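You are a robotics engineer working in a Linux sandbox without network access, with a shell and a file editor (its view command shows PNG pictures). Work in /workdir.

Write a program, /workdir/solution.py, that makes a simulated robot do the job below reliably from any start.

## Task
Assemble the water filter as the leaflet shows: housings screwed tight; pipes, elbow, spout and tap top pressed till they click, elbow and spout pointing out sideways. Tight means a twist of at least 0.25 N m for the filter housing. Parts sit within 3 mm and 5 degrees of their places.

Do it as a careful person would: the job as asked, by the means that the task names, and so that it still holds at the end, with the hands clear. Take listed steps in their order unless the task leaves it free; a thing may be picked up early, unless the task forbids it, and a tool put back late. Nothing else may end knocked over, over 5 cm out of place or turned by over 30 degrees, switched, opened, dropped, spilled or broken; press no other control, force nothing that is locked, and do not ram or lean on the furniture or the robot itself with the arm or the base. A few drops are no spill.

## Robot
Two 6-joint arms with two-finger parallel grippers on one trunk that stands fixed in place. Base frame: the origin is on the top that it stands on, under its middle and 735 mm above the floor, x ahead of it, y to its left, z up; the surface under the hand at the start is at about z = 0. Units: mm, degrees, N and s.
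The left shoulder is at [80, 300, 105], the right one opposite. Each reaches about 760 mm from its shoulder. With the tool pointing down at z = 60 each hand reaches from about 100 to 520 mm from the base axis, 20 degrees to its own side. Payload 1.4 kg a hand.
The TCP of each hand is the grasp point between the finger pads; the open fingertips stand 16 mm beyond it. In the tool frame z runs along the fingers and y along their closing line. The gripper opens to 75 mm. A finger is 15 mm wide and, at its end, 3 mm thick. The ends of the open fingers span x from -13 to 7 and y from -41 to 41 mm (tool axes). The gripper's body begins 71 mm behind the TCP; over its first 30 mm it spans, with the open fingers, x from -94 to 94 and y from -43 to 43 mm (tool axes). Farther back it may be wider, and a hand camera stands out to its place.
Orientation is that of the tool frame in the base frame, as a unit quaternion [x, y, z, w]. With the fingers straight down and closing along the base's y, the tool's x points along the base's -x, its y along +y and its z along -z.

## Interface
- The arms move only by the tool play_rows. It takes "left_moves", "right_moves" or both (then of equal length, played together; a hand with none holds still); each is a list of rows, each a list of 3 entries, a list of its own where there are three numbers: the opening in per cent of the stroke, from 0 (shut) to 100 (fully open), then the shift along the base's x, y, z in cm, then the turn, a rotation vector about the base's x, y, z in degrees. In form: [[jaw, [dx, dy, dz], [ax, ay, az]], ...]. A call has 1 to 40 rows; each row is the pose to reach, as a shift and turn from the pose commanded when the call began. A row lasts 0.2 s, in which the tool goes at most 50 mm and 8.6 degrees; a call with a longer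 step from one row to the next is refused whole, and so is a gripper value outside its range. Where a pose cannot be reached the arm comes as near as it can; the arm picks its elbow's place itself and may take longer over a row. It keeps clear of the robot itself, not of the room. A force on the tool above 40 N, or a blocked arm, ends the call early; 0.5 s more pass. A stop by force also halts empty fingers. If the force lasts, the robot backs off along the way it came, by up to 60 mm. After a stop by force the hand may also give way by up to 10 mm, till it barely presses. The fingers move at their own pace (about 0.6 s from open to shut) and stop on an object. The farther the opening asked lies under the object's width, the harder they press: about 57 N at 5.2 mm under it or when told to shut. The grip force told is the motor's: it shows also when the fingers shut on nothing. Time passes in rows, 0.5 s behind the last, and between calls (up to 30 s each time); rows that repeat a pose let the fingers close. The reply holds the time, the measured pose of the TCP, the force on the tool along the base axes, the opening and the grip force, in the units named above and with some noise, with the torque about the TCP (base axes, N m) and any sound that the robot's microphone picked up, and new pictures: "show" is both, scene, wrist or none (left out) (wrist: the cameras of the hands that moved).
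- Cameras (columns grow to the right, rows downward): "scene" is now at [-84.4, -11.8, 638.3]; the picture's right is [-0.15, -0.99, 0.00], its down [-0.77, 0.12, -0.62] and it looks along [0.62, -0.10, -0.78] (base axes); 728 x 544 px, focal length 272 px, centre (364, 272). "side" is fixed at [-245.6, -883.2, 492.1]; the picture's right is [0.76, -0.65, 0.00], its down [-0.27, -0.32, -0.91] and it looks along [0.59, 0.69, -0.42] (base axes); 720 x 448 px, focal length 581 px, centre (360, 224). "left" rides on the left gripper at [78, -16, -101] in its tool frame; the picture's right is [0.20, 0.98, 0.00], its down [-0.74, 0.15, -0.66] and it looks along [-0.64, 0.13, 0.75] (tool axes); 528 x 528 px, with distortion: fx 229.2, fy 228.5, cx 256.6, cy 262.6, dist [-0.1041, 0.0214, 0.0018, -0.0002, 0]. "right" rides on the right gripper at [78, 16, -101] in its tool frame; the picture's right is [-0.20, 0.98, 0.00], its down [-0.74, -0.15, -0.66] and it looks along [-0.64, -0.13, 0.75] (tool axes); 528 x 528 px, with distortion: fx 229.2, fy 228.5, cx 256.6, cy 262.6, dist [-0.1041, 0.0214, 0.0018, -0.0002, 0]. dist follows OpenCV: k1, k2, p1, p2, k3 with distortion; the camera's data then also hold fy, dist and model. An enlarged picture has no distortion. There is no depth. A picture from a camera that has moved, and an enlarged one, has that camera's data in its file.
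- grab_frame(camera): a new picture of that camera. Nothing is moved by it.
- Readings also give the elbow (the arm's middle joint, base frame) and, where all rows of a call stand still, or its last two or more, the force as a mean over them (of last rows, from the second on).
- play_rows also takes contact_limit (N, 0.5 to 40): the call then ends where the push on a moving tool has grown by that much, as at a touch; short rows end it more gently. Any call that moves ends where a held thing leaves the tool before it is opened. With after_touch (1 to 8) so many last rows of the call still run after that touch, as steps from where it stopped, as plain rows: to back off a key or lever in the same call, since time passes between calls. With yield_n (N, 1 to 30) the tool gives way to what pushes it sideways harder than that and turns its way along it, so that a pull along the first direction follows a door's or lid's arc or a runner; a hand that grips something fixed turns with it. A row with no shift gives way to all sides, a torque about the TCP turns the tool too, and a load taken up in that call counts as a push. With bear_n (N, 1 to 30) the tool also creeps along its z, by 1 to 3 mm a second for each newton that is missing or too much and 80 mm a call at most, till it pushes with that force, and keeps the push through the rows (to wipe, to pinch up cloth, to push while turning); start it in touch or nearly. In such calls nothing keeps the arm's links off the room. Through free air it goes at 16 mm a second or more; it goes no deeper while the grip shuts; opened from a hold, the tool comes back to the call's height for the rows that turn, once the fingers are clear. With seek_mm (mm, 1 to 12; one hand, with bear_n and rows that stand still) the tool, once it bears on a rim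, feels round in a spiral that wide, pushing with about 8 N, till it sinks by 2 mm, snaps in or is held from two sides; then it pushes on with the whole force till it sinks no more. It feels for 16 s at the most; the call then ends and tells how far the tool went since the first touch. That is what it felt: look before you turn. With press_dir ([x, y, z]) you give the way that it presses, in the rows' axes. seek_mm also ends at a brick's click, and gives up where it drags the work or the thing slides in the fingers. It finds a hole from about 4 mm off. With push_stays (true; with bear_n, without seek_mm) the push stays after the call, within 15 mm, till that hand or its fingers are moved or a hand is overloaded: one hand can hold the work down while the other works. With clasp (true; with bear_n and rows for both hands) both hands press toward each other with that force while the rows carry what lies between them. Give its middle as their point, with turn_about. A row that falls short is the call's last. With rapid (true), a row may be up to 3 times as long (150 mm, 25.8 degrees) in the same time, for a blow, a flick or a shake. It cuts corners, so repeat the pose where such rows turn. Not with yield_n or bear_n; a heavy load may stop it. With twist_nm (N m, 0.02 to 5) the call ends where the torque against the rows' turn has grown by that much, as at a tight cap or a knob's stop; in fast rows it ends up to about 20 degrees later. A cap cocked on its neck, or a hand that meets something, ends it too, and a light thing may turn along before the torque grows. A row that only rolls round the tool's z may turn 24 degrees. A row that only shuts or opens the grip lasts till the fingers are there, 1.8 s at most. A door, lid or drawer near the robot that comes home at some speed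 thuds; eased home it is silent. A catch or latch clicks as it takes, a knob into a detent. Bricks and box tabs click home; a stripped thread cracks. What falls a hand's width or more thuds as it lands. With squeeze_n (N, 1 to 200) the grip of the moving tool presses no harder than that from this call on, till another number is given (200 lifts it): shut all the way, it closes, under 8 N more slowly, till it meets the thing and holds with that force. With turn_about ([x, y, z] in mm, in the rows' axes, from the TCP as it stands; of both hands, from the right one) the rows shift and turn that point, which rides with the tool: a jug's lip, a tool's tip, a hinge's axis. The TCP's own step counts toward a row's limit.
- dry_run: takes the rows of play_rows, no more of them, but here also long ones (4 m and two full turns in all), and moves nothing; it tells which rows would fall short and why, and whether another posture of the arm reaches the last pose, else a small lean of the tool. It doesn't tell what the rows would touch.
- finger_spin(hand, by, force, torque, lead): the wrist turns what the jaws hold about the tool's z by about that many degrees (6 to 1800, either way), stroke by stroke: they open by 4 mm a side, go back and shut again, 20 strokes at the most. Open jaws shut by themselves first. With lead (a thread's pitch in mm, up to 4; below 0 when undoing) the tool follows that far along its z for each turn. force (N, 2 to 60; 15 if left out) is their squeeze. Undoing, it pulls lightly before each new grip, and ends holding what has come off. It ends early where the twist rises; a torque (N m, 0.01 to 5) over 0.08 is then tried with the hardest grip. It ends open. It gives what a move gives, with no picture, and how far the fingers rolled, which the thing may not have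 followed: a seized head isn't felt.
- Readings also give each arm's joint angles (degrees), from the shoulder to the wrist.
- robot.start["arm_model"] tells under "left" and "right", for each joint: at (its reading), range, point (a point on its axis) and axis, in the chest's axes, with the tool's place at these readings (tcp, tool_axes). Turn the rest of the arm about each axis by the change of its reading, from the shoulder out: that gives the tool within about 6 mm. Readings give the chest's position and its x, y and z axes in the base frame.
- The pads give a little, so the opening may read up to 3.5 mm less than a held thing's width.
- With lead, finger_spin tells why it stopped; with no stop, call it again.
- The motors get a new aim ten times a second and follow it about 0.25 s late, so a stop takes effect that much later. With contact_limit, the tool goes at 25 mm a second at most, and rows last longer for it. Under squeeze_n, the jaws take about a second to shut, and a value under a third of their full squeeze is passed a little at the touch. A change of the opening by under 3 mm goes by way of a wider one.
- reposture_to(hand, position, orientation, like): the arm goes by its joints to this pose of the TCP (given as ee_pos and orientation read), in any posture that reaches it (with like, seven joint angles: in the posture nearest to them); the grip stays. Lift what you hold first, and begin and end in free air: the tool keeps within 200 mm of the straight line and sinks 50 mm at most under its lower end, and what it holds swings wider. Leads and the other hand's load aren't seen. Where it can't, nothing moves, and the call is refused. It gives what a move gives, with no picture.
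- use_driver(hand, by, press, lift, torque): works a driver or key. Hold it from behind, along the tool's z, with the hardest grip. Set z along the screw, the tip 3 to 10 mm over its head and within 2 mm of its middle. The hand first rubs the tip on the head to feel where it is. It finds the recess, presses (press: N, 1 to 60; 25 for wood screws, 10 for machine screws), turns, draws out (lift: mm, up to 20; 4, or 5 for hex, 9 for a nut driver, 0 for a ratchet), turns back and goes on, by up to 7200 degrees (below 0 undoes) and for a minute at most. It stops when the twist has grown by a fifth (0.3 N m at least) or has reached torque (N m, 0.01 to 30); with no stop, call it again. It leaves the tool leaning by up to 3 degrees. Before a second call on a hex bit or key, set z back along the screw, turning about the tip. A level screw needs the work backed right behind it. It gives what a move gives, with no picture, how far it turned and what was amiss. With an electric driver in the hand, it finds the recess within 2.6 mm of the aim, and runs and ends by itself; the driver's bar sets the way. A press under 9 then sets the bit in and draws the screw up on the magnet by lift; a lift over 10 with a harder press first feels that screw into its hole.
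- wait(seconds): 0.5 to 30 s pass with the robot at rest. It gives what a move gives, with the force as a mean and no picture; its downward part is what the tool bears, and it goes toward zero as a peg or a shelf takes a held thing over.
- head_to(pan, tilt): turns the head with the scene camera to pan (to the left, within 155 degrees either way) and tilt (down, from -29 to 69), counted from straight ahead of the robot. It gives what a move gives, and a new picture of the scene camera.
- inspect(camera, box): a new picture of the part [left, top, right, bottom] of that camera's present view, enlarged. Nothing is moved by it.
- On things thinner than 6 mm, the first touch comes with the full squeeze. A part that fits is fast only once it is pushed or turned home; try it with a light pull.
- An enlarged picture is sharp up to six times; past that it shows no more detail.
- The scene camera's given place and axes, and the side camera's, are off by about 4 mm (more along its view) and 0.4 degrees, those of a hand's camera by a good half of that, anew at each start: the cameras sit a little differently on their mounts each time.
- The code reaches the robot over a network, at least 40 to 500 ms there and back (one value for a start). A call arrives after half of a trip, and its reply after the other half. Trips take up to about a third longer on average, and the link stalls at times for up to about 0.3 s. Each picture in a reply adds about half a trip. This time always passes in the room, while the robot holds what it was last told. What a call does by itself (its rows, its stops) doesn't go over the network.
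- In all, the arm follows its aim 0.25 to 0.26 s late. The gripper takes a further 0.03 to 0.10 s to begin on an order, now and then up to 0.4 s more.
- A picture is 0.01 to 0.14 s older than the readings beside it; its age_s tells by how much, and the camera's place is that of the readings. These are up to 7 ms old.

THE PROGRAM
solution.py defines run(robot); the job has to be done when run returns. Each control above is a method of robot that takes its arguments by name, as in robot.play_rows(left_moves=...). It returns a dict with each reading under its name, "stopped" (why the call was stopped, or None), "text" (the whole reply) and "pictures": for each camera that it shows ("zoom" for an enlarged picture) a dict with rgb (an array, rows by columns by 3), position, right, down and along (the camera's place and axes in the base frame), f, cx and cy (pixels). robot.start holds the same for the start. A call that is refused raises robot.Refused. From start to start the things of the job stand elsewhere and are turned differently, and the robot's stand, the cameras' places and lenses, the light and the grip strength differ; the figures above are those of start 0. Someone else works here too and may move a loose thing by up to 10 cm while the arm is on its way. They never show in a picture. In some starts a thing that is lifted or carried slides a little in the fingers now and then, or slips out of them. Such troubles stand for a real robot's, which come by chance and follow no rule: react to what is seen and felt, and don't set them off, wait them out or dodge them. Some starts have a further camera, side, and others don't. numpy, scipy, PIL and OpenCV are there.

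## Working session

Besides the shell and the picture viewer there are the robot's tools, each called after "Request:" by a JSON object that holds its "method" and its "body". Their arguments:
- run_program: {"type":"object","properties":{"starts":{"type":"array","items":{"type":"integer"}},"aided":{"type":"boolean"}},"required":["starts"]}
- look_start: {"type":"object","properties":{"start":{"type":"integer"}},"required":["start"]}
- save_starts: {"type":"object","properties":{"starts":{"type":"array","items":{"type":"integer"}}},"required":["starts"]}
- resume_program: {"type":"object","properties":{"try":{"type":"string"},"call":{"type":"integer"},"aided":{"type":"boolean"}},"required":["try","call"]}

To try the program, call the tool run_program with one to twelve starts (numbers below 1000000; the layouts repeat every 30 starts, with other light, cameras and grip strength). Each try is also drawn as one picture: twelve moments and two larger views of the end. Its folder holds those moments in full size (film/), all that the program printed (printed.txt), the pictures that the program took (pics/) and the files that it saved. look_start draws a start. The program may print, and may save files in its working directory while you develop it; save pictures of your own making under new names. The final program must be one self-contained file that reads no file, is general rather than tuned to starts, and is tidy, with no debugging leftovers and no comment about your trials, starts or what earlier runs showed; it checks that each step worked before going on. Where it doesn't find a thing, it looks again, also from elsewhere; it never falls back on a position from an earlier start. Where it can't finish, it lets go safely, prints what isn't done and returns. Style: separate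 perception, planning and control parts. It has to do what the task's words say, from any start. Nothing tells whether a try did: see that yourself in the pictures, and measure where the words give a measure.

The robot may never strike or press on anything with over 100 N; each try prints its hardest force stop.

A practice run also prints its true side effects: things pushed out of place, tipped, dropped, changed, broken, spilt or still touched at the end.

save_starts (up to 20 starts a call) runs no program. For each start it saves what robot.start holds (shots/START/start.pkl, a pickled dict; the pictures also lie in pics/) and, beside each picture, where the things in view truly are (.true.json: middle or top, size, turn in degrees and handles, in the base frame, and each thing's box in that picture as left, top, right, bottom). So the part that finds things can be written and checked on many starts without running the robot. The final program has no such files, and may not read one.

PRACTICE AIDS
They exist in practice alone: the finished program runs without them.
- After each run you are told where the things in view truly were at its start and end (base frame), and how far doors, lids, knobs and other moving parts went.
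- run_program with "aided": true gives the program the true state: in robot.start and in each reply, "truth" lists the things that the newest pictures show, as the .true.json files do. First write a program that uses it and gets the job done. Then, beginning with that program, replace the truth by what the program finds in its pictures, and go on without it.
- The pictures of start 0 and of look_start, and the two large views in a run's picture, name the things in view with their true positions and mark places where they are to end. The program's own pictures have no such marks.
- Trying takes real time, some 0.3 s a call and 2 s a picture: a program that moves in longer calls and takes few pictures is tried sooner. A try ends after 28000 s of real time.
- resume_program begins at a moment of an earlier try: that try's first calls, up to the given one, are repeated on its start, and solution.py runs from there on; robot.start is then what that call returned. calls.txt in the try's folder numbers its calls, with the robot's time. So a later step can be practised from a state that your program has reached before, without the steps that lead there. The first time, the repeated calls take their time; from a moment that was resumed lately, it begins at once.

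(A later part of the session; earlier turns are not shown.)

```bash
cd /workdir && cat src/s90_job.py
```

```text
from s85_hands import *  #DEV

# ======================================================================================
# CONTROL, THE JOB: the leaflet's steps one after the other, and what to do when one goes wrong.
# ======================================================================================

TROUBLES_PER_STEP = 14
MOVES_PER_STEP = 40
LONGEST_JOB = 4500.0
HEAD_TILTS = (52.0, 45.0, 59.0)


class Job:
    def __init__(self, robot):
        self.hands = Hands(robot)
        self.arms, self.eyes = self.hands.arms, self.hands.eyes
        self.robot = robot
        self.failed_seatings, self.never_found, self.trouble, self.last_stop, self.searched = 0, 0, None, None, False

    @property
    def world(self):
        return self.eyes.world

    def begin(self, head_tilt):
        self.hands.rise()
        self.eyes.survey(self.eyes.first_survey(head_tilt))
        for arm in self.arms.values():
            self.attempt(self.hands.calibrate, arm)
        all_found = lambda: not missing_parts(self.world, CLEAR)
        self.attempt(self.hands.search, Survey(self.world, self.eyes.head, False), [kind for kind, _ in STEPS], all_found)
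        self.never_found = sum(missing_parts(self.world).values())
        return True

    def attempt(self, action, *arguments):
        """Returns what the action returns, or None after trouble."""
        try:
            return action(*arguments)
        except (Trouble, self.robot.Refused) as trouble:
            log(" TROUBLE", trouble, now())  #DEV
            self.trouble = trouble
            return None

    def look_round(self):
        for arm in self.arms.values():
            self.hands.park(arm)
        self.eyes.survey(on_base=True)

    # ---- choosing what to carry ----

    def find(self, kind):
        """Searches till a loose part of a kind is seen clearly. Once the whole table has been searched, one that
        shows faintly even from close by will do."""
        world, hands = self.world, self.hands
        found = lambda: world.loose(kind, CLEAR)
        for part in world.loose(kind):
            if part.doubt != CLEAR and part.misses > 1:
                world.refute(part)
        if not found():
            hands.verify([kind])
        for _ in range(2):
            if not found() and not (self.searched and world.loose(kind)):
                self.look_round()
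                hands.search(Survey(world, self.eyes.head, True), [kind], found)
                self.searched = True
            if world.loose(kind):
                return
            world.refuted = [entry for entry in world.refuted if entry[0] is not kind]
            world.parts = [part for part in world.parts if part.doubt == CLEAR]
        raise Trouble(f"no {kind.name} is to be found")

    def cheapest(self, choices, slack):
        """Of some parts with their goals, the one that is easiest to carry, with its goal and its first leg."""
        routes = [(part, goal, Router(self.world, self.arms, part, goal, slack=slack).best()) for part, goal in choices]
        cost = lambda part, _, leg: leg.cost + 8.0 * (part.doubt + len(self.world.burdens(part))) + 4.0 * part.misses
        return min((route for route in routes if route[2] is not None), default=None, key=lambda route: cost(*route))

    def unburdened(self, route, slack):
        """A part is first freed of what lies on it and, if it is hard to see or to take, of what lies against it."""
        part, world = route[0], self.world
        on_top = [(near, None) for near in world.burdens(part) if part not in world.burdens(near)]
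        freeing = self.cheapest(on_top, slack) or self.cheapest(on_top, slack + 2.0)
        if freeing is not None:
            log("  burden", freeing[0].kind.name, freeing[0].middle)  #DEV
            return freeing
        if part.doubt == UNCLEAR or part.misses > 1:
            freeing = self.cheapest([(near, None) for near in world.touching(part)], slack)
            if freeing is not None:
                part.doubt, part.misses = min(part.doubt, UNCHECKED), 0
                return freeing
        return route

    def is_setback(self, route):
        """Whether the last stop has not made the way to the place any shorter."""
        return self.last_stop is not None and route[1] is not None and route[2].cost > self.last_stop.cost - 2.0

    def choose(self, kind, target):
        """The part to carry next, where to (None: out of the way), and the first leg. The margins are cut only
        as far as need be."""
        world = self.world
        intruders = world.intruders(kind, target)
        if not intruders:
            self.find(kind)
        choices = [(part, target if part.kind is kind else None) for part in intruders[:1] or world.loose(kind)]
        for slack in (0.0, 2.0, 4.0):
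            route = self.cheapest(choices, slack)
            if route is not None and self.is_setback(route):
                eased = self.cheapest(choices, slack + 2.0)
                route = eased if eased is not None and eased[2].cost < route[2].cost - 3.0 else route
            if route is not None:
                return self.unburdened(route, slack)
            for blocker in (blocker for choice in choices if slack for blocker in blockers(world, self.arms, *choice, slack)):
                route = self.cheapest([(blocker, None)], 0.0) or self.cheapest([(blocker, None)], slack)
                log("  blocker", blocker.kind.name, blocker.middle, slack, route is not None)  #DEV
                if route is not None:
                    return route
        world.shunned = []
        for part, _ in choices:
            self.hands.examine(self.hands.nearest_arm(part.middle), part)
        raise Trouble(f"there is no way to bring the {kind.name} to its place")

    def onward(self, goal):
        """The next leg for the part in the hand, as it truly lies in the fingers."""
        hands, legs = self.hands, []
        router = lambda goal, slack: Router(self.world, self.arms, hands.held, goal, hands.holding(), slack=slack)
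        for slack in (1.5, 3.0, 4.5):
            legs += filter(None, [router(goal, slack).best()])
            if legs and (legs[-1].final or goal is None):
                return legs[-1]
        if legs or goal is not None:
            return legs[0] if legs else self.onward(None)
        leg = router(None, 1.5).set_down_anyhow(hands.holder.hand)
        log("  anyhow", leg and leg.cost)  #DEV
        if leg is None:
            raise Trouble(f"there is nowhere to put the {hands.held.kind.name}")
        return leg

    # ---- one step of the leaflet ----

    def carry(self, kind, place):
        """Carries a part one leg nearer to the place."""
        hands, world = self.hands, self.world
        if hands.held is None:
            part, goal, leg = route = self.choose(kind, world.base @ place)
            if self.is_setback(route):
                world.shunned.append(self.last_stop.target @ self.last_stop.T)
            self.last_stop, self.failed_seatings = None, 0
            hands.pick(part, hands.approach(part, leg, goal))
        else:
            seen = hands.seems_held(SLIPPED_GRIP)
            goal = place if seen and hands.held.kind is kind and self.failed_seatings < 2 else None
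        if not hands.check_held():
            raise Trouble(f"the {kind.name} has slipped out of the fingers")
        part, leg = hands.held, self.onward(None if goal is None else world.base @ place)
        log("  onward", leg.cost, "final" if leg.final else "stop", leg.target[:3, 3], leg.target[2, :3])  #DEV
        self.failed_seatings += 1
        self.last_stop = None if leg.final or goal is None else leg
        with hands.shunning(leg.target @ leg.T):
            if not leg.seated:
                return hands.put_down(leg)
            hands.seat(leg)
        if leg.final:
            part.place = pose(hands.place[:3, :3], place[:3, 3])
        hands.let_go()

    def confirm(self, part):
        """Looks whether a part sits in its place, from a second side if need be. If not, it counts as loose again."""
        arm = min(self.arms.values(), key=lambda arm: norm(arm.tool[:3, 3] - part.middle))
        self.hands.calibration.loosen_base((1.5, 1.5, 0.3), (0.2, 0.2, 0.5))
        if part.kind.finish == "click":
            well, seen = self.points_right(part) if part.kind in POINTERS else (True, None)
        else:
            well, seen = self.eyes.sits_well(arm, part) if norm(arm.tool[:3, 3] - part.middle) < 200.0 else (False, None)
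            if not well and self.hands.view_from_elsewhere(arm, part, [arm.eye]):
                well, seen = self.eyes.sits_well(arm, part)
        part.finished = well
        if not well:
            part.place = None
            if seen is None:
                self.world.parts.remove(part)
            else:
                part.T = seen
            raise Trouble(f"the {part.kind.name} does not sit in its place")

    def points_right(self, part):
        """Whether a part that has clicked points where it should, unless looks from above deny it; and its pose."""
        hands, angles = self.hands, []
        from_low = lambda eye: ramp(unit(eye - part.middle)[2], 0.9, 0.5)
        for arm in self.arms.values():
            hands.park(arm)
        for view in hands.witnesses(part.kind, part.T, from_low, True, [hands.nearest_arm(part.middle)] * 3):
            angles += [angle for angle in [self.eyes.turned_by(view, part)] if angle is not None]
            sizes = np.abs(angles) / DEG
            if len(sizes) == 3 or (len(sizes) == 2 and np.ptp(sizes) < 3.0) or (len(sizes) == 1 and sizes[0] < 2.7):
                break
        if not angles:
            return True, part.T
        size = np.median(np.abs(angles))
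        typical = min(angles, key=lambda angle: abs(abs(angle) - size))
        return size < (3.8 if len(angles) > 1 else 8.0) * DEG, part.T @ turn(2, typical)

    def occupant(self, kind, place):
        return next((part for part in self.world.parts if part.kind is kind and part.place is not None
                     and norm(part.place[:3, 3] - place[:3, 3]) < 5.0), None)

    def advance(self, kind, place):
        """Does the next thing that a step needs."""
        part = self.occupant(kind, place)
        if part is None:
            self.carry(kind, place)
        elif kind is HOUSING:
            self.hands.screw(part)
        else:
            self.confirm(part)
        return True

    def recover(self):
        """After trouble: gets the hands clear, and takes stock."""
        hands = self.hands
        for arm in self.arms.values():
            arm.synchronise()
        if hands.check_held() and hands.place is not None:
            if hands.holder.clicked():
                hands.held.place = hands.place
                hands.let_go()
            elif norm(hands.offset()[:2]) < 15.0 and hands.offset()[2] < hands.held.kind.hover:
                hands.withdraw(hands.held.kind.hover)
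        hands.place = None
        self.failed_seatings += isinstance(self.trouble, Misfit)
        self.look_round()
        if hands.held is None:
            self.account_for_parts()
        return True

    def account_for_parts(self):
        """Searches for parts that have gone missing: they might lie in the way."""
        missing = lambda: sum(missing_parts(self.world).values())
        allowed, self.never_found = self.never_found, missing()
        if missing() > allowed:
            self.hands.search(Survey(self.world, self.eyes.head, True), list(missing_parts(self.world)), lambda: missing() <= allowed)
            self.never_found = missing()

    def fit(self, kind, place):
        """Does one step of the leaflet. Returns whether it is done."""
        troubles, self.world.shunned, self.last_stop, self.searched = 0, [], None, False
        for _ in range(MOVES_PER_STEP):
            if not self.attempt(self.advance, kind, place):
                troubles += 1
                self.attempt(self.recover)
            part = self.occupant(kind, place)
            if part is not None and part.finished:
                return True
            if troubles == TROUBLES_PER_STEP or max(arm.time for arm in self.arms.values()) > LONGEST_JOB:
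                break
        return False

    def leave(self):
        """Puts down what is held, and takes both hands out of the way."""
        hands = self.hands
        for _ in range(3):
            if hands.check_held():
                self.attempt(lambda: hands.put_down(self.onward(None)))
        if hands.held is not None:
            self.attempt(hands.let_go)
        for arm in self.arms.values():
            self.attempt(hands.park, arm)


def run(robot):
    job, left = Job(robot), list(STEPS)
    if any(job.attempt(job.begin, tilt) for tilt in HEAD_TILTS):
        while left and job.fit(*left[0]):
            left.pop(0)
        job.leave()
    if left:
        print(f"Stopped because {job.trouble}. Not fitted: " + ", ".join(kind.name for kind, _ in left))
    else:
        print("The water filter is assembled.")
```

```bash
cd /workdir && cat src/s60_grasps.py
```

```text
from s50_calibration import *  #DEV

# ======================================================================================
# PLANNING, GRASPS: how a part can be held, and by which route it gets to its place.
# Costs are pure numbers; putting a part down and taking it anew costs REGRASP.
# ======================================================================================

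NEVER = 1e3
REGRASP = 7.0
PLAY = 13.0
LIFT = 38.0
SPINS = 24
PARKED = np.array([0.0, -28.0, 68.0, 50.0, 0.0, 0.0]) * DEG
# The fingertips may brush the table: plans take their spheres to be this much higher over it than they are.
BRUSH = 2.8 * FINGERTIPS


def opening_for(width):
    return np.minimum(width + PLAY, FULL_OPENING)


def pinches(kind):
    """Tool poses (part frame) that put a grip line between the pads, with the widths, the lengths held,
    and a cost where only the pads' corner holds it, or only their end holds the heavy spout."""
    small = kind.shape.reach < 40
    angles = np.arange(0, 360, 7.5 if small else 15.0) * DEG
    for a, b, half, closing in kind.grips:
        a, b = (np.array([0.0, 0.0, p]) if np.isscalar(p) else np.array(p, float) for p in (a, b))
        axis, length = unit(b - a), norm(b - a)
        if closing is not None:
            closings = [closing, -closing]
        elif kind.is_round:
            closings = [EY]
        else:
            closings = turn(2, np.arange(0, 360, 15 if kind is PIPE else 30) * DEG)[:, :3, 0] @ frame_along(axis).T
        stops = [length / 2] if length < 15 else np.linspace(5.0, length - 5.0, 2 + int(length / 32))
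        depths = (14.5, 12.0, 8.0) if length < 15 else (11.0, 7.0, 3.0) if kind is SPOUT else (12.0, 4.0)
        pads = [(max(-4.0, (FINGER_FRONT + finger_back(z)) / 2), z) for z in depths]
        pads += [(3.8, 13.6), (-6.2, 13.6)] * (kind in (RING, TRIM))
        line = a + np.arange(0.25, length, 0.5)[:, None] * axis
        for y, stop, (pad_x, pad_z) in itertools.product(closings, stops, pads):
            z = -np.outer(np.cos(angles), axis) + np.outer(np.sin(angles), np.cross(y, axis))
            T = pose(np.stack([np.cross(y, z), np.tile(y, (len(z), 1)), z], -1), a + stop * axis) @ shift(x=-pad_x, z=-pad_z)
            x, _, deep = np.moveaxis(apply(inverse(T), line), -1, 0)
            held = ((np.abs(deep) < FINGER_TIP - 0.8) & (x < FINGER_FRONT - 1.2) & (x > finger_back(deep) + 1.2)).sum(1) / 2
            count, weak = (held > 1.4).sum(), abs(pad_x + 1.2) > 4.5 or (kind is SPOUT and pad_z > 10.0)
            yield T[held > 1.4], np.full(count, 2.0 * half), held[held > 1.4], np.full(count, 1.5 * weak)


class Grasps:
    """Ways to hold a part: T (tool in the part's frame), width, cost, and how far the hand backs off to be clear."""

    def __init__(self, T, width, cost, back):
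        self.T, self.width, self.cost, self.back = T, width, cost, back

    def __len__(self):
        return len(self.T)

    def subset(self, keep):
        return Grasps(self.T[keep], self.width[keep], self.cost[keep], self.back[keep])

    def plus(self, T, width, back):
        return Grasps(np.r_[self.T, [T]], np.r_[self.width, width], np.r_[self.cost, 0.0], np.r_[self.back, back])


@functools.lru_cache(maxsize=None)
def grasps_of(kind, hand):
    T, width, held, extra = (np.concatenate(v) for v in zip(*pinches(kind)))
    body = Obstacles([kind.body])
    lever = norm(np.cross(T[:, :3, 1], apply(T, np.array([0.0, 0.0, 8.0])) - kind.shape.skin.mean(0)))
    grasps = Grasps(T, width, 14.0 / (held + 2.0) + lever / (20.0 + 2.0 * held) + 8.0 / width + extra, np.full(len(T), NEVER))

    def gaps(some, opening, back):
        points = apply(some.T @ shift(z=-back), hand_points(hand, opening))
        return body.gaps(points, HAND[:, 3] + (HAND[:, 2] < -30) * HAND[:, 5]).min(1)

    # Held from its top, the spout has its hook right before the camera.
    seeing = (kind is not SPOUT) | (body.gaps(apply(T, CAMERA_AT[hand]), far=60.0) > 45.0) & (T[:, 2, 2] > -0.8)
    grasps = grasps.subset(seeing & (gaps(grasps, grasps.width, 0.0) > -1.0))
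    for back in np.arange(0.0, 100.0, 9.0):
        todo = np.nonzero(grasps.back == NEVER)[0]
        some = grasps.subset(todo)
        gap = gaps(some, opening_for(some.width), back)
        grasps.back[todo] = np.where(gap < 3.0, np.inf, np.where((gap > 13.0) & (back > 20.0), back, NEVER))
    return grasps.subset(grasps.back < NEVER)


def reach_cost(margin):
    """From the room that the joints have left."""
    return np.where(margin > 2.5 * DEG, 2.5 * ramp(margin, 14 * DEG, 2.5 * DEG) ** 2, NEVER)


class Surroundings:
    """What one arm, and the part that it holds, must keep clear of. slack eases the margins, in mm and in degrees.
    more: further solids. other_joints: how the other arm stands."""

    def __init__(self, world, arms, hand, without=(), slack=0.0, more=(), other_joints=PARKED):
        self.hand, self.arm, self.world, self.slack = hand, arms[hand].kinematics(), world, np.array([slack, min(slack, 3.0)])
        neighbour = arm_solid(other(hand), other_joints)
        self.all = Obstacles(world.obstacles(without).solids + [neighbour, *more])
        self.body = Obstacles(s.grown(-4.0) if isinstance(s, Rods) else s for s in ROBOT_SOLIDS + [neighbour])
        self.floors, self.things = Obstacles(world.floors), Obstacles(s for s in self.all.solids if s not in world.floors)
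        self.strays = Obstacles(world.fixed + [part.solid() for part in world.loose() if part not in without])
        self.tall = Obstacles(part.solid() for part in world.standing(without)
                              if part.kind is HOUSING or (part.kind in CARTRIDGES and part.place is None))

    def eased(self, millimetres, degrees):
        twin = copy.copy(self)
        twin.slack = self.slack + (millimetres, degrees)
        return twin

    def solve(self, tools):
        q, margin = self.arm.solve(tools)
        return q, margin + self.slack[1] * DEG

    def shunned_cost(self, tools):
        cost = np.zeros(len(tools))
        for T in self.world.shunned:
            alike = np.einsum("nij,ij->n", tools[:, :3, :3], T[:3, :3]) > 1.0 + 2.0 * math.cos(25 * DEG)
            cost += 5.0 * (alike & (norm(tools[:, :3, 3] - T[:3, 3]) < 25.0))
        return cost

    def hand_gaps(self, tools, opening):
        points, radii = apply(tools, hand_points(self.hand, opening)), HAND[:, 3] + HAND[:, 5]
        gaps = np.minimum(self.things.gaps(points, radii), self.floors.gaps(points + BRUSH[:, None] * EZ, radii))
        return np.minimum(gaps, self.body.gaps(points, HAND[:, 3] + SELF_MARGINS)).min(-1) + self.slack[0]

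    def above_floor(self, tool, opening):
        """A pose of the tool, raised if need be till the hand no more than touches the table, and whether it was."""
        gap = self.floors.gaps(apply(tool, hand_points(self.hand, opening)), HAND[:, 3]).min()
        return lifted(tool, np.clip(-0.5 - gap, 0.0, 8.0) * EZ), gap < 1.0

    def arm_gaps(self, q):
        """The room round the arm, and between the hand and the arm's own upper link."""
        frames = self.arm.frames(q)
        points = arm_points(frames)
        gaps = np.minimum(self.all.gaps(points, ARM[:, 4]), self.body.gaps(points, ARM[:, 4] + 15.0)).min(-1)
        own = apply(inverse(frames[1]) @ frames[6], hand_points(self.hand, 50.0)[HAND_SAMPLE])
        return np.minimum(gaps, UPPER_ARM.gaps(own, (HAND[:, 3] + SELF_MARGINS)[HAND_SAMPLE]).min(-1)) + 2.0 * self.slack[0]

    def load_gaps(self, q, points):
        """The room between the points of a carried part and the arm's own upper link."""
        return UPPER_ARM.gaps(apply(inverse(self.arm.frames(q)[1]), points), 16.0).min(-1) + 2.0 * self.slack[0]

    def blind_cost(self, tools, points):
        """For tall things that stand between the hand's camera and points."""
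        eyes = apply(tools, CAMERA_AT[self.hand])
        sight = eyes[:, None] + np.linspace(0.0, 0.85, 8)[:, None] * (points - eyes)[:, None]
        return 4.0 * ramp(self.tall.gaps(sight).min(-1), 14.0, -4.0)


UPPER_ARM = Obstacles([Rods.of([rod(-25, 264, 28, ANY)])])


class Options:
    """The ways in which one hand can take or leave a part at one station. A candidate is a grasp with a pose of
    the part. Its cost is hopeful until it has been checked against the surroundings.
    rise: the way out of the station. leeway: how far above the station the part may be let go."""

    def __init__(self, around, kind, grasps, station, poses, ids, extra=0.0, rise=LIFT * EZ, seated=False, leeway=0.0):
        self.around, self.kind, self.grasps, self.station, self.rise, self.seated = around, kind, grasps, station, rise, seated
        tools = station @ poses @ grasps.T[ids]
        q, margin = around.solve(tools)
        stretch = ramp(norm(tools[:, :2, 3] - ARM_FOOT[around.hand][:2]), 380.0, 700.0)
        cost = reach_cost(margin) + extra + 2.0 * stretch + around.shunned_cost(tools)
        self.kept = np.nonzero(cost < NEVER)[0]
        self.poses, self.ids, self.q, self.cost = poses, ids[self.kept], q[self.kept].astype(np.float32), cost[self.kept]
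        self.checked, self.leeway = np.zeros(len(self.ids), bool), leeway

    def part_pose(self, k):
        return self.station @ self.poses[self.kept[k]]

    def tool(self, k):
        return self.part_pose(k) @ self.grasps.T[self.ids[k]]

    def by_grasp(self):
        costs = np.full(len(self.grasps), NEVER, np.float32)
        np.minimum.at(costs, self.ids, self.cost)
        return costs

    def best_for(self, grasp):
        return int(np.where(self.ids == grasp, self.cost, np.inf).argmin())

    def check(self, other_costs, count=60):
        """Checks the most promising candidates: the hand open on its way in, and shut while it raises the part."""
        total = np.where(self.checked, np.inf, self.cost + other_costs[self.ids])
        some = np.argsort(total)[:count]
        some = some[~self.checked[some]]
        self.checked[some] = True
        around, tools, grasps = self.around, self.tool(some), self.grasps.subset(self.ids[some])
        rises = self.rise * np.linspace(0.0, 1.0, 2 + int(norm(self.rise) / 30))[1:, None]
        keys = np.stack([lifted(tools, self.leeway * EZ) @ shift(z=-grasps.back * share) for share in (0.0, 0.4, 1.0)]
                        + [lifted(tools, rise) for rise in rises])
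        q, margin = around.solve(keys)
        margin = np.where(np.abs(q - q[0]).max((0, 2)) < 70 * DEG, margin, 0.0)
        self.cost[some] += np.maximum(reach_cost(margin[[2, -1]].min(0) + 1.0 * DEG) - reach_cost(margin[0]), 0.0)
        fine = self.cost[some] < NEVER
        some, keys, q, width = some[fine], keys[:, fine], q[:, fine], grasps.width[fine]
        shut = np.r_[keys[:1], keys[3:]]
        gaps = np.minimum(around.hand_gaps(keys[:3], opening_for(width)).min(0), around.hand_gaps(shut, width).min(0))
        gaps = np.minimum(gaps, around.arm_gaps(q[[0, 2, -1]]).min(0) - 5.0)
        hulls = apply(self.part_pose(some), self.kind.hull) + np.r_[np.zeros((1, 3)), rises[:1] / 2, rises][:, None, None]
        gaps = np.minimum(gaps, around.load_gaps(q[[0, -1]], hulls[[0, -1]]).min(0))
        carried = (around.strays if self.seated else around.all).gaps(hulls, far=5.0)
        scraped = (np.minimum(carried[0], 0.0) - carried[1:]).max((0, 2)) > 2.0
        self.cost[some] += np.where((gaps < -0.5) | scraped, NEVER, 2.5 * ramp(gaps, 5.0, -0.5) ** 2)
        self.cost[some] += around.blind_cost(keys[0], self.part_pose(some)[:, :3, 3])


def every_way(kind, grasps, spins=SPINS):
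    """All pairs of a grasp and a move that leaves the part looking the same."""
    equals = kind.equals(spins)
    return np.repeat(equals, len(grasps), 0), np.tile(np.arange(len(grasps)), len(equals))


def floor_gaps(hand, tools, width):
    """How far the open hand stays above z = 0."""
    heights = (hand_points(hand, opening_for(width)) @ tools[:, 2, :3, None])[..., 0] + tools[:, 2, 3:]
    return (heights + BRUSH - HAND[:, 3] - HAND[:, 5]).min(1)


def set_on_floor(kind, T):
    return lifted(T, -apply(T, kind.corners)[..., 2].min(-1)[..., None] * EZ)


@functools.lru_cache(maxsize=None)
def resting_poses(kind):
    return [set_on_floor(kind, rest @ pose(position=-kind.shape.middle)) for rest in kind.rests]


def floor_ways(kind, hand, grasps, rest, leaving):
    """The ways to take a part that rests on z = 0, or to leave it there; it may then be let go leaning
    by half the angle that would tip it over. Returns the part's poses, the grasps and extra costs."""
    equals, ids = every_way(kind, grasps, 12 if abs(rest[2, 2]) < 0.9 else SPINS)
    poses = rest @ equals
    tools = poses @ grasps.T[ids]
    likely = (tools[:, 2, 2] < -0.1) & (np.abs(tools[:, 2, 1]) < 0.55)
    poses, ids, tools = poses[likely], ids[likely], tools[likely]
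    extra = np.where(floor_gaps(hand, tools, grasps.width[ids]) > 0.0, 0.0, NEVER)
    skin = apply(rest, kind.shape.skin)
    feet, heading = skin[skin[:, 2] < 1.2] - skin.mean(0), unit(tools[:, :3, 2] * (1, 1, 0) + 1e-9 * EX)
    tipping = np.arctan2((feet @ -heading.T).max(0), skin[:, 2].mean())
    for lean in np.array([5.0, 11.0, 18.0, 26.0, 34.0]) * DEG if leaving else ():
        some = np.nonzero((extra == NEVER) & (lean < 0.55 * tipping))[0]
        if len(some):
            tilts = pose(Rotation.from_rotvec(np.cross(heading[some], -EZ) * lean).as_matrix())
            leaning = set_on_floor(kind, tilts @ poses[some])
            fine = floor_gaps(hand, leaning @ grasps.T[ids[some]], grasps.width[ids[some]]) > 1.0
            poses[some[fine]], extra[some[fine]] = leaning[fine], 0.5 + 3.0 * lean / tipping[some[fine]]
    fine = extra < NEVER
    return poses[fine], ids[fine], extra[fine]


def free_spots(world, radius, without):
    """Level places with room round them, spread over the reach of both arms."""
    x, y = np.meshgrid(np.arange(130.0, 520.0, 15.0), world.board[1, 3] + np.arange(-570.0, 571.0, 15.0))
    cells = np.stack([x.ravel(), y.ravel(), np.zeros(x.size)], 1)
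    cells[:, 2] = world.floor(cells)
    level = (world.floor(cells[:, None] + radius * circle(np.eye(3), 12)) == cells[:, 2:]).all(1)
    cells = cells[level & (np.abs(cells[:, 1] - world.board[1, 3]) < TABLE_HALF_WIDTH - radius - 30.0)]
    things = Obstacles(solid for solid in world.obstacles(without).solids if solid not in world.floors)
    room = things.gaps(cells + 6.0 * EZ, radius, far=45.0)
    headroom = things.gaps(cells + 110.0 * EZ, far=130.0)
    spots = []
    for aim in ((330, 0), (210, 0), (430, 0), (320, 140), (320, -140), (340, 320), (340, -320), (260, 480), (260, -480)):
        score = np.where(room > 8.0, room + 0.4 * headroom, -NEVER) - 0.5 * norm(cells[:, :2] - aim)
        if len(score) and score.max() > -40.0 and all(norm(cells[score.argmax()] - spot) > 45.0 for spot in spots):
            spots.append(cells[score.argmax()])
    return spots


def seating_cost(hand, kind, tools, place):
    """Seating is easier where the camera looks down on the place, but past a long part, and the hand pushes straight."""
    camera, axis = apply(tools, CAMERA_AT[hand]) - place[:3, 3], place[:3, 2]
    blind = ramp(unit(camera) @ axis, 0.55, 0.1) + 1.5 * ramp(norm(np.cross(camera, axis)), 65.0, 25.0) * (kind.shape.reach > 45.0)
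    return 3.0 * blind + (1.0 + tools[:, :3, 2] @ axis) * (3.0 if kind.finish == "click" else 1.0)


def overhang_cost(hand, kind, grasps, slack):
    """Fingertips that reach down beside a pin would land on the rim of its hole."""
    tips = apply(grasps.T, hand_points(hand, grasps.width)[:, FINGERTIPS])[..., 2] - HAND[FINGERTIPS, 3]
    room = tips.min(1) + kind.leeway - kind.entry
    return np.where(room > 1.0 - 0.7 * slack, 1.5 * ramp(room, 4.0, 1.0), NEVER) * kind.pinned


class Leg:
    """One carry: a hand takes the part by a grasp and leaves it at a station."""

    def __init__(self, grasp, take, leave, cost, final):
        self.hand, self.cost, self.final, self.slack = leave.around.hand, cost, final, leave.around.slack[0]
        self.T, self.width, self.back = leave.grasps.T[grasp], leave.grasps.width[grasp], leave.grasps.back[grasp]
        k = leave.best_for(grasp)
        self.target, self.rise, self.seated = leave.part_pose(k), leave.rise, leave.seated
        if take is not None:
            self.source, self.lift = take.part_pose(take.best_for(grasp)), take.rise


class Router:
    """Finds the cheapest route for a part: straight to its place, or by way of stops at which it is taken anew.
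    Without a place, any stop is the goal. holding: (hand, grasp, width, back) if the part is in a hand."""

    def __init__(self, world, arms, part, place, holding=None, ignoring=(), favour=None, slack=0.0):
        self.world, self.part, self.kind, self.place = world, part, part.kind, place
        self.around = {hand: Surroundings(world, arms, hand, [part, *ignoring], slack) for hand in HANDS}
        self.grasps = {hand: grasps_of(part.kind, hand) for hand in HANDS}
        self.first, self.last, self.stops, self.start = {}, {}, [], {}
        if holding:
            self.grasps[holding[0]] = self.grasps[holding[0]].plus(*holding[1:])
        for hand, grasps in self.grasps.items():
            self.start[hand] = np.full(len(grasps), NEVER, np.float32)
            if holding:
                self.start[hand][-1] = 0.0 if hand == holding[0] else NEVER
            else:
                self.first[hand] = self.first_options(hand, favour)
            if place is not None:
                self.last[hand] = self.seat_options(hand, place)

    def first_options(self, hand, favour):
        """favour: (hand, joints) from which the part has already been looked at."""
        kind, grasps, T = self.kind, self.grasps[hand], self.part.T
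        poses, ids = every_way(kind, grasps)
        likely = (T[2, :3] @ (poses[:, :3, :3] @ grasps.T[ids, :3, 2:3]))[:, 0] < 0.3
        socketed = T[2, 2] > 0.9 and (self.world.base_solids()[0].distance(T[None, :3, 3])[0] < 12.0
                                      or self.world.socket_under(self.part) is not None)
        options = Options(self.around[hand].eased(1.0, 0.0), kind, grasps, T, poses[likely], ids[likely], seated=socketed,
                          rise=max(LIFT, socketed * kind.hover) * EZ)
        if favour:
            options.cost += 2.5 * (ramp(np.abs(options.q - favour[1]).max(1), 0.15, 0.7) if hand == favour[0] else 1.0)
        return options

    def seat_options(self, hand, place):
        kind, grasps, around = self.kind, self.grasps[hand], self.around[hand]
        poses, ids = every_way(kind, grasps)
        extra = seating_cost(hand, kind, place @ poses @ grasps.T[ids], place) + overhang_cost(hand, kind, grasps, around.slack[0])[ids]
        return Options(around, kind, grasps, place, poses, ids, extra, kind.hover * place[:3, 2], True, kind.leeway)

    def add_stops(self):
        """A stop is (options for leaving, options for taking), each for both hands."""
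        kind, world, without = self.kind, self.world, [self.part] * (self.place is not None)
        spots = free_spots(world, min(kind.shape.reach + 6.0, 56.0), without)
        things = Obstacles(solid for solid in world.obstacles(without).solids if solid not in world.floors)
        arounds = [self.around, {hand: around.eased(0.0, -4.0) for hand, around in self.around.items()}]
        for rest, shaky in zip(resting_poses(kind), kind.shaky):
            ways = [{hand: floor_ways(kind, hand, self.grasps[hand], rest, leaving) for hand in HANDS} for leaving in (1, 0)]
            yaws = [0.0] if kind.is_round and abs(rest[2, 2]) > 0.9 else np.arange(12) * 30 * DEG
            for spot, yaw in itertools.product(spots, yaws):
                station = pose(position=spot) @ turn(2, yaw)
                hull = apply(station @ rest, kind.hull)
                if things.gaps(hull).min() < 12.0 or np.ptp(world.floor(hull)) or not world.on_table(hull, 30.0).all():
                    continue
                self.stops.append([{hand: Options(around[hand], kind, self.grasps[hand], station, *way[hand])
                                    for hand in HANDS} for way, around in zip(ways, arounds)])
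                for options in self.stops[-1][0].values():
                    options.cost += shaky
        for socket in world.sockets(kind) if self.place is not None else []:
            spare = kind is SPOUT or norm(socket[:3, 3] - self.place[:3, 3]) > 15.0
            if spare and set(world.intruders(kind, socket)) <= {self.part}:
                for yaw in [0.0] if kind is PIPE else np.arange(12) * 30 * DEG:
                    options = {hand: self.seat_options(hand, socket @ turn(2, yaw)) for hand in HANDS}
                    self.stops.append([options, options])

    def search(self, rounds):
        """The first leg of the cheapest route, checking only what the cheapest routes so far rely on."""
        tables = {(way, hand): np.array([stop[way][hand].by_grasp() for stop in self.stops]).reshape(-1, len(grasps))
                  for way in (0, 1) for hand, grasps in self.grasps.items()}
        for _ in range(rounds):
            legs, cost = self.cheapest(tables)
            if cost >= NEVER:
                return None
            sound = True
            for hand, grasp, take, leave, before, after in legs:
                for (options, stop), way, rest in ((take, 1, after), (leave, 0, before)):
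                    if options is not None and not options.checked[options.best_for(grasp)]:
                        options.check(rest)
                        sound = False
                        if stop is not None:
                            tables[way, hand][stop] = options.by_grasp()
                            tables[1 - way, hand][stop] = self.stops[stop][1 - way][hand].by_grasp()
            if sound:
                _, grasp, take, leave, _, _ = legs[0]
                return Leg(grasp, take[0], leave[0], cost, leave[1] is None)
        return None

    def cheapest(self, tables):
        """Dynamic programming backward from the place, over up to three stops."""
        last = {hand: self.last[hand].by_grasp() if self.last else np.full(len(self.grasps[hand]), NEVER) for hand in HANDS}
        holding, lying = [last], []
        for _ in range(3 if self.stops else 0):
            takes = [(tables[1, hand] + self.grasps[hand].cost + holding[-1][hand]).min(1) for hand in HANDS]
            lying.append(REGRASP + np.min(takes, 0) * bool(self.last))
            holding.append({hand: np.minimum(last[hand], (tables[0, hand] + lying[-1][:, None]).min(0)) for hand in HANDS})
        takes = {hand: (self.first[hand].by_grasp() if self.first else self.start[hand]) + self.grasps[hand].cost for hand in HANDS}
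        source, legs, cost = {hand: (self.first.get(hand), None) for hand in HANDS}, [], None
        while True:
            ahead = holding.pop()
            hand = min(HANDS, key=lambda h: (takes[h] + ahead[h]).min())
            grasp = int((takes[hand] + ahead[hand]).argmin())
            cost = float(takes[hand][grasp] + ahead[hand][grasp]) if cost is None else cost
            after = ahead[hand] + self.grasps[hand].cost
            if cost >= NEVER or last[hand][grasp] <= ahead[hand][grasp]:
                return legs + [(hand, grasp, source[hand], (self.last.get(hand), None), takes[hand], after)], cost
            stop = int((tables[0, hand][:, grasp] + lying.pop()).argmin())
            legs.append((hand, grasp, source[hand], (self.stops[stop][0][hand], stop), takes[hand], after))
            if not self.last:
                return legs, cost
            takes = {h: tables[1, h][stop] + self.grasps[h].cost for h in HANDS}
            source = {h: (self.stops[stop][1][h], stop) for h in HANDS}

    def can_take(self):
        """Whether any grasp reaches the part where it lies."""
        for hand, options in self.first.items():
            while not options.checked.all() and not (options.cost[options.checked] < NEVER).any():
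                options.check(self.grasps[hand].cost, 250)
        return any((options.cost[options.checked] < NEVER).any() for options in self.first.values())

    def set_down_anyhow(self, hand):
        """A leg that lets the held part go as low over a free spot as it can, in whatever attitude."""
        kind, grasps, steps = self.kind, self.grasps[hand], np.arange(12) * 30 * DEG
        tools = turn(2, steps)[:, None, None] @ turn(1, math.pi - steps[:6] / 2)[:, None] @ turn(2, steps)
        poses = set_on_floor(kind, tools.reshape(-1, 4, 4) @ inverse(grasps.T[-1]))
        poses[:, :2, 3] -= apply(poses, kind.shape.middle)[:, :2]
        poses[:, 2, 3] += 2.0 + np.maximum(4.0 - floor_gaps(hand, poses @ grasps.T[-1], np.full(len(poses), grasps.width[-1])), 0.0)
        falls, legs = 0.2 * apply(poses, kind.shape.middle)[:, 2], []
        for spot in free_spots(self.world, kind.shape.reach + 6.0, []):
            options = Options(self.around[hand], kind, grasps, pose(position=spot), poses, np.full(len(poses), -1), falls)
            options.check(np.zeros(len(grasps)), len(poses))
            if (options.cost < NEVER).any():
                legs.append(Leg(-1, None, options, options.cost.min(), False))
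        return min(legs, key=lambda leg: leg.cost, default=None)

    def best(self):
        if self.first and not self.can_take():
            return None
        direct = self.search(120) if self.last else None
        if direct is not None and direct.cost < REGRASP + 6.0:
            return direct
        self.add_stops()
        return self.search(250) or direct


class Stroke:
    """The best way to turn a housing clockwise in one grip: the hand, and its poses in the housing's frame."""

    STEP = 7.5 * DEG

    def __init__(self, world, arms, part):
        self.cost, count = NEVER, round(2 * math.pi / self.STEP)
        spins = turn(2, -np.arange(count) * self.STEP)
        for hand in HANDS:
            around, grasps = Surroundings(world, arms, hand, [part]), grasps_of(part.kind, hand)
            grasps = grasps.subset((grasps.T[:, 2, 2] < -0.2) & (grasps.T[:, 2, 3] > 80.0))
            for T, width, back in zip(grasps.T, grasps.width, grasps.back):
                tools = part.T @ spins @ T
                q, margin = around.arm.solve(tools)
                free, shunned = margin > 4.0 * DEG, around.shunned_cost(tools)
                if free.any():
                    gaps = np.minimum(around.hand_gaps(tools[free], FULL_OPENING), around.arm_gaps(q[free]) - 5.0)
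                    free[free] = gaps > 0.5
                for first, length in runs(free & (np.abs(np.roll(q, -1, 0) - q).max(1) < 3.0 * self.STEP), 22):
                    some = (first + np.arange(length)) % count
                    cost = 40.0 / length + 2.0 * (1.0 + T[2, 2]) + np.mean(reach_cost(margin[some])) + shunned[some].max()
                    ways_out = tools[some[[0, length // 2, -1]]] @ shift(z=-back)
                    if (cost < self.cost and around.arm.solve(ways_out[0])[1] > 0.5 * DEG
                            and around.hand_gaps(ways_out, FULL_OPENING).min() > 0.0):
                        self.hand, self.cost, self.width, self.back = hand, cost, width, back
                        self.T, self.angle = spins[first] @ T, (length - 1) * self.STEP


def recentred(frame, start, end):
    """A frame shifted most of the way toward the upright axis about which the tool has turned."""
    move = inverse(frame) @ end @ inverse(start) @ frame
    turning = np.eye(2) - move[:2, :2]
    centre = np.linalg.solve(turning.T @ turning + 0.8 * np.eye(2), turning.T @ apply(move, 100.0 * EZ)[:2])
    return frame @ shift(*np.clip(centre, -4.0, 4.0))


def runs(mask, longest):
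    """The stretches of a cyclic mask, as first index and length, cut to a longest length."""
    twice = np.r_[mask, mask, False]
    lengths = [min(longest, int(twice[first:].argmin())) for first in range(len(mask))]
    return [(first, length) for first, length in enumerate(lengths) if length > 3]


def blockers(world, arms, part, place, slack):
    """The loose parts, nearest first, without which a part would have a route."""
    spots = [part.middle] + ([] if place is None else [place[:3, 3]])
    distance = lambda other: min(other.solid().distance(np.array(spots)))
    near = sorted((other for other in world.loose() if other is not part and distance(other) < 220.0), key=distance)
    has_route = lambda gone: gone and Router(world, arms, part, place, ignoring=gone, slack=slack).best() is not None
    if not has_route(near):
        return []
    for other in near[::-1]:
        fewer = [kept for kept in near if kept is not other]
        near = fewer if has_route(fewer) else near
    return near
```

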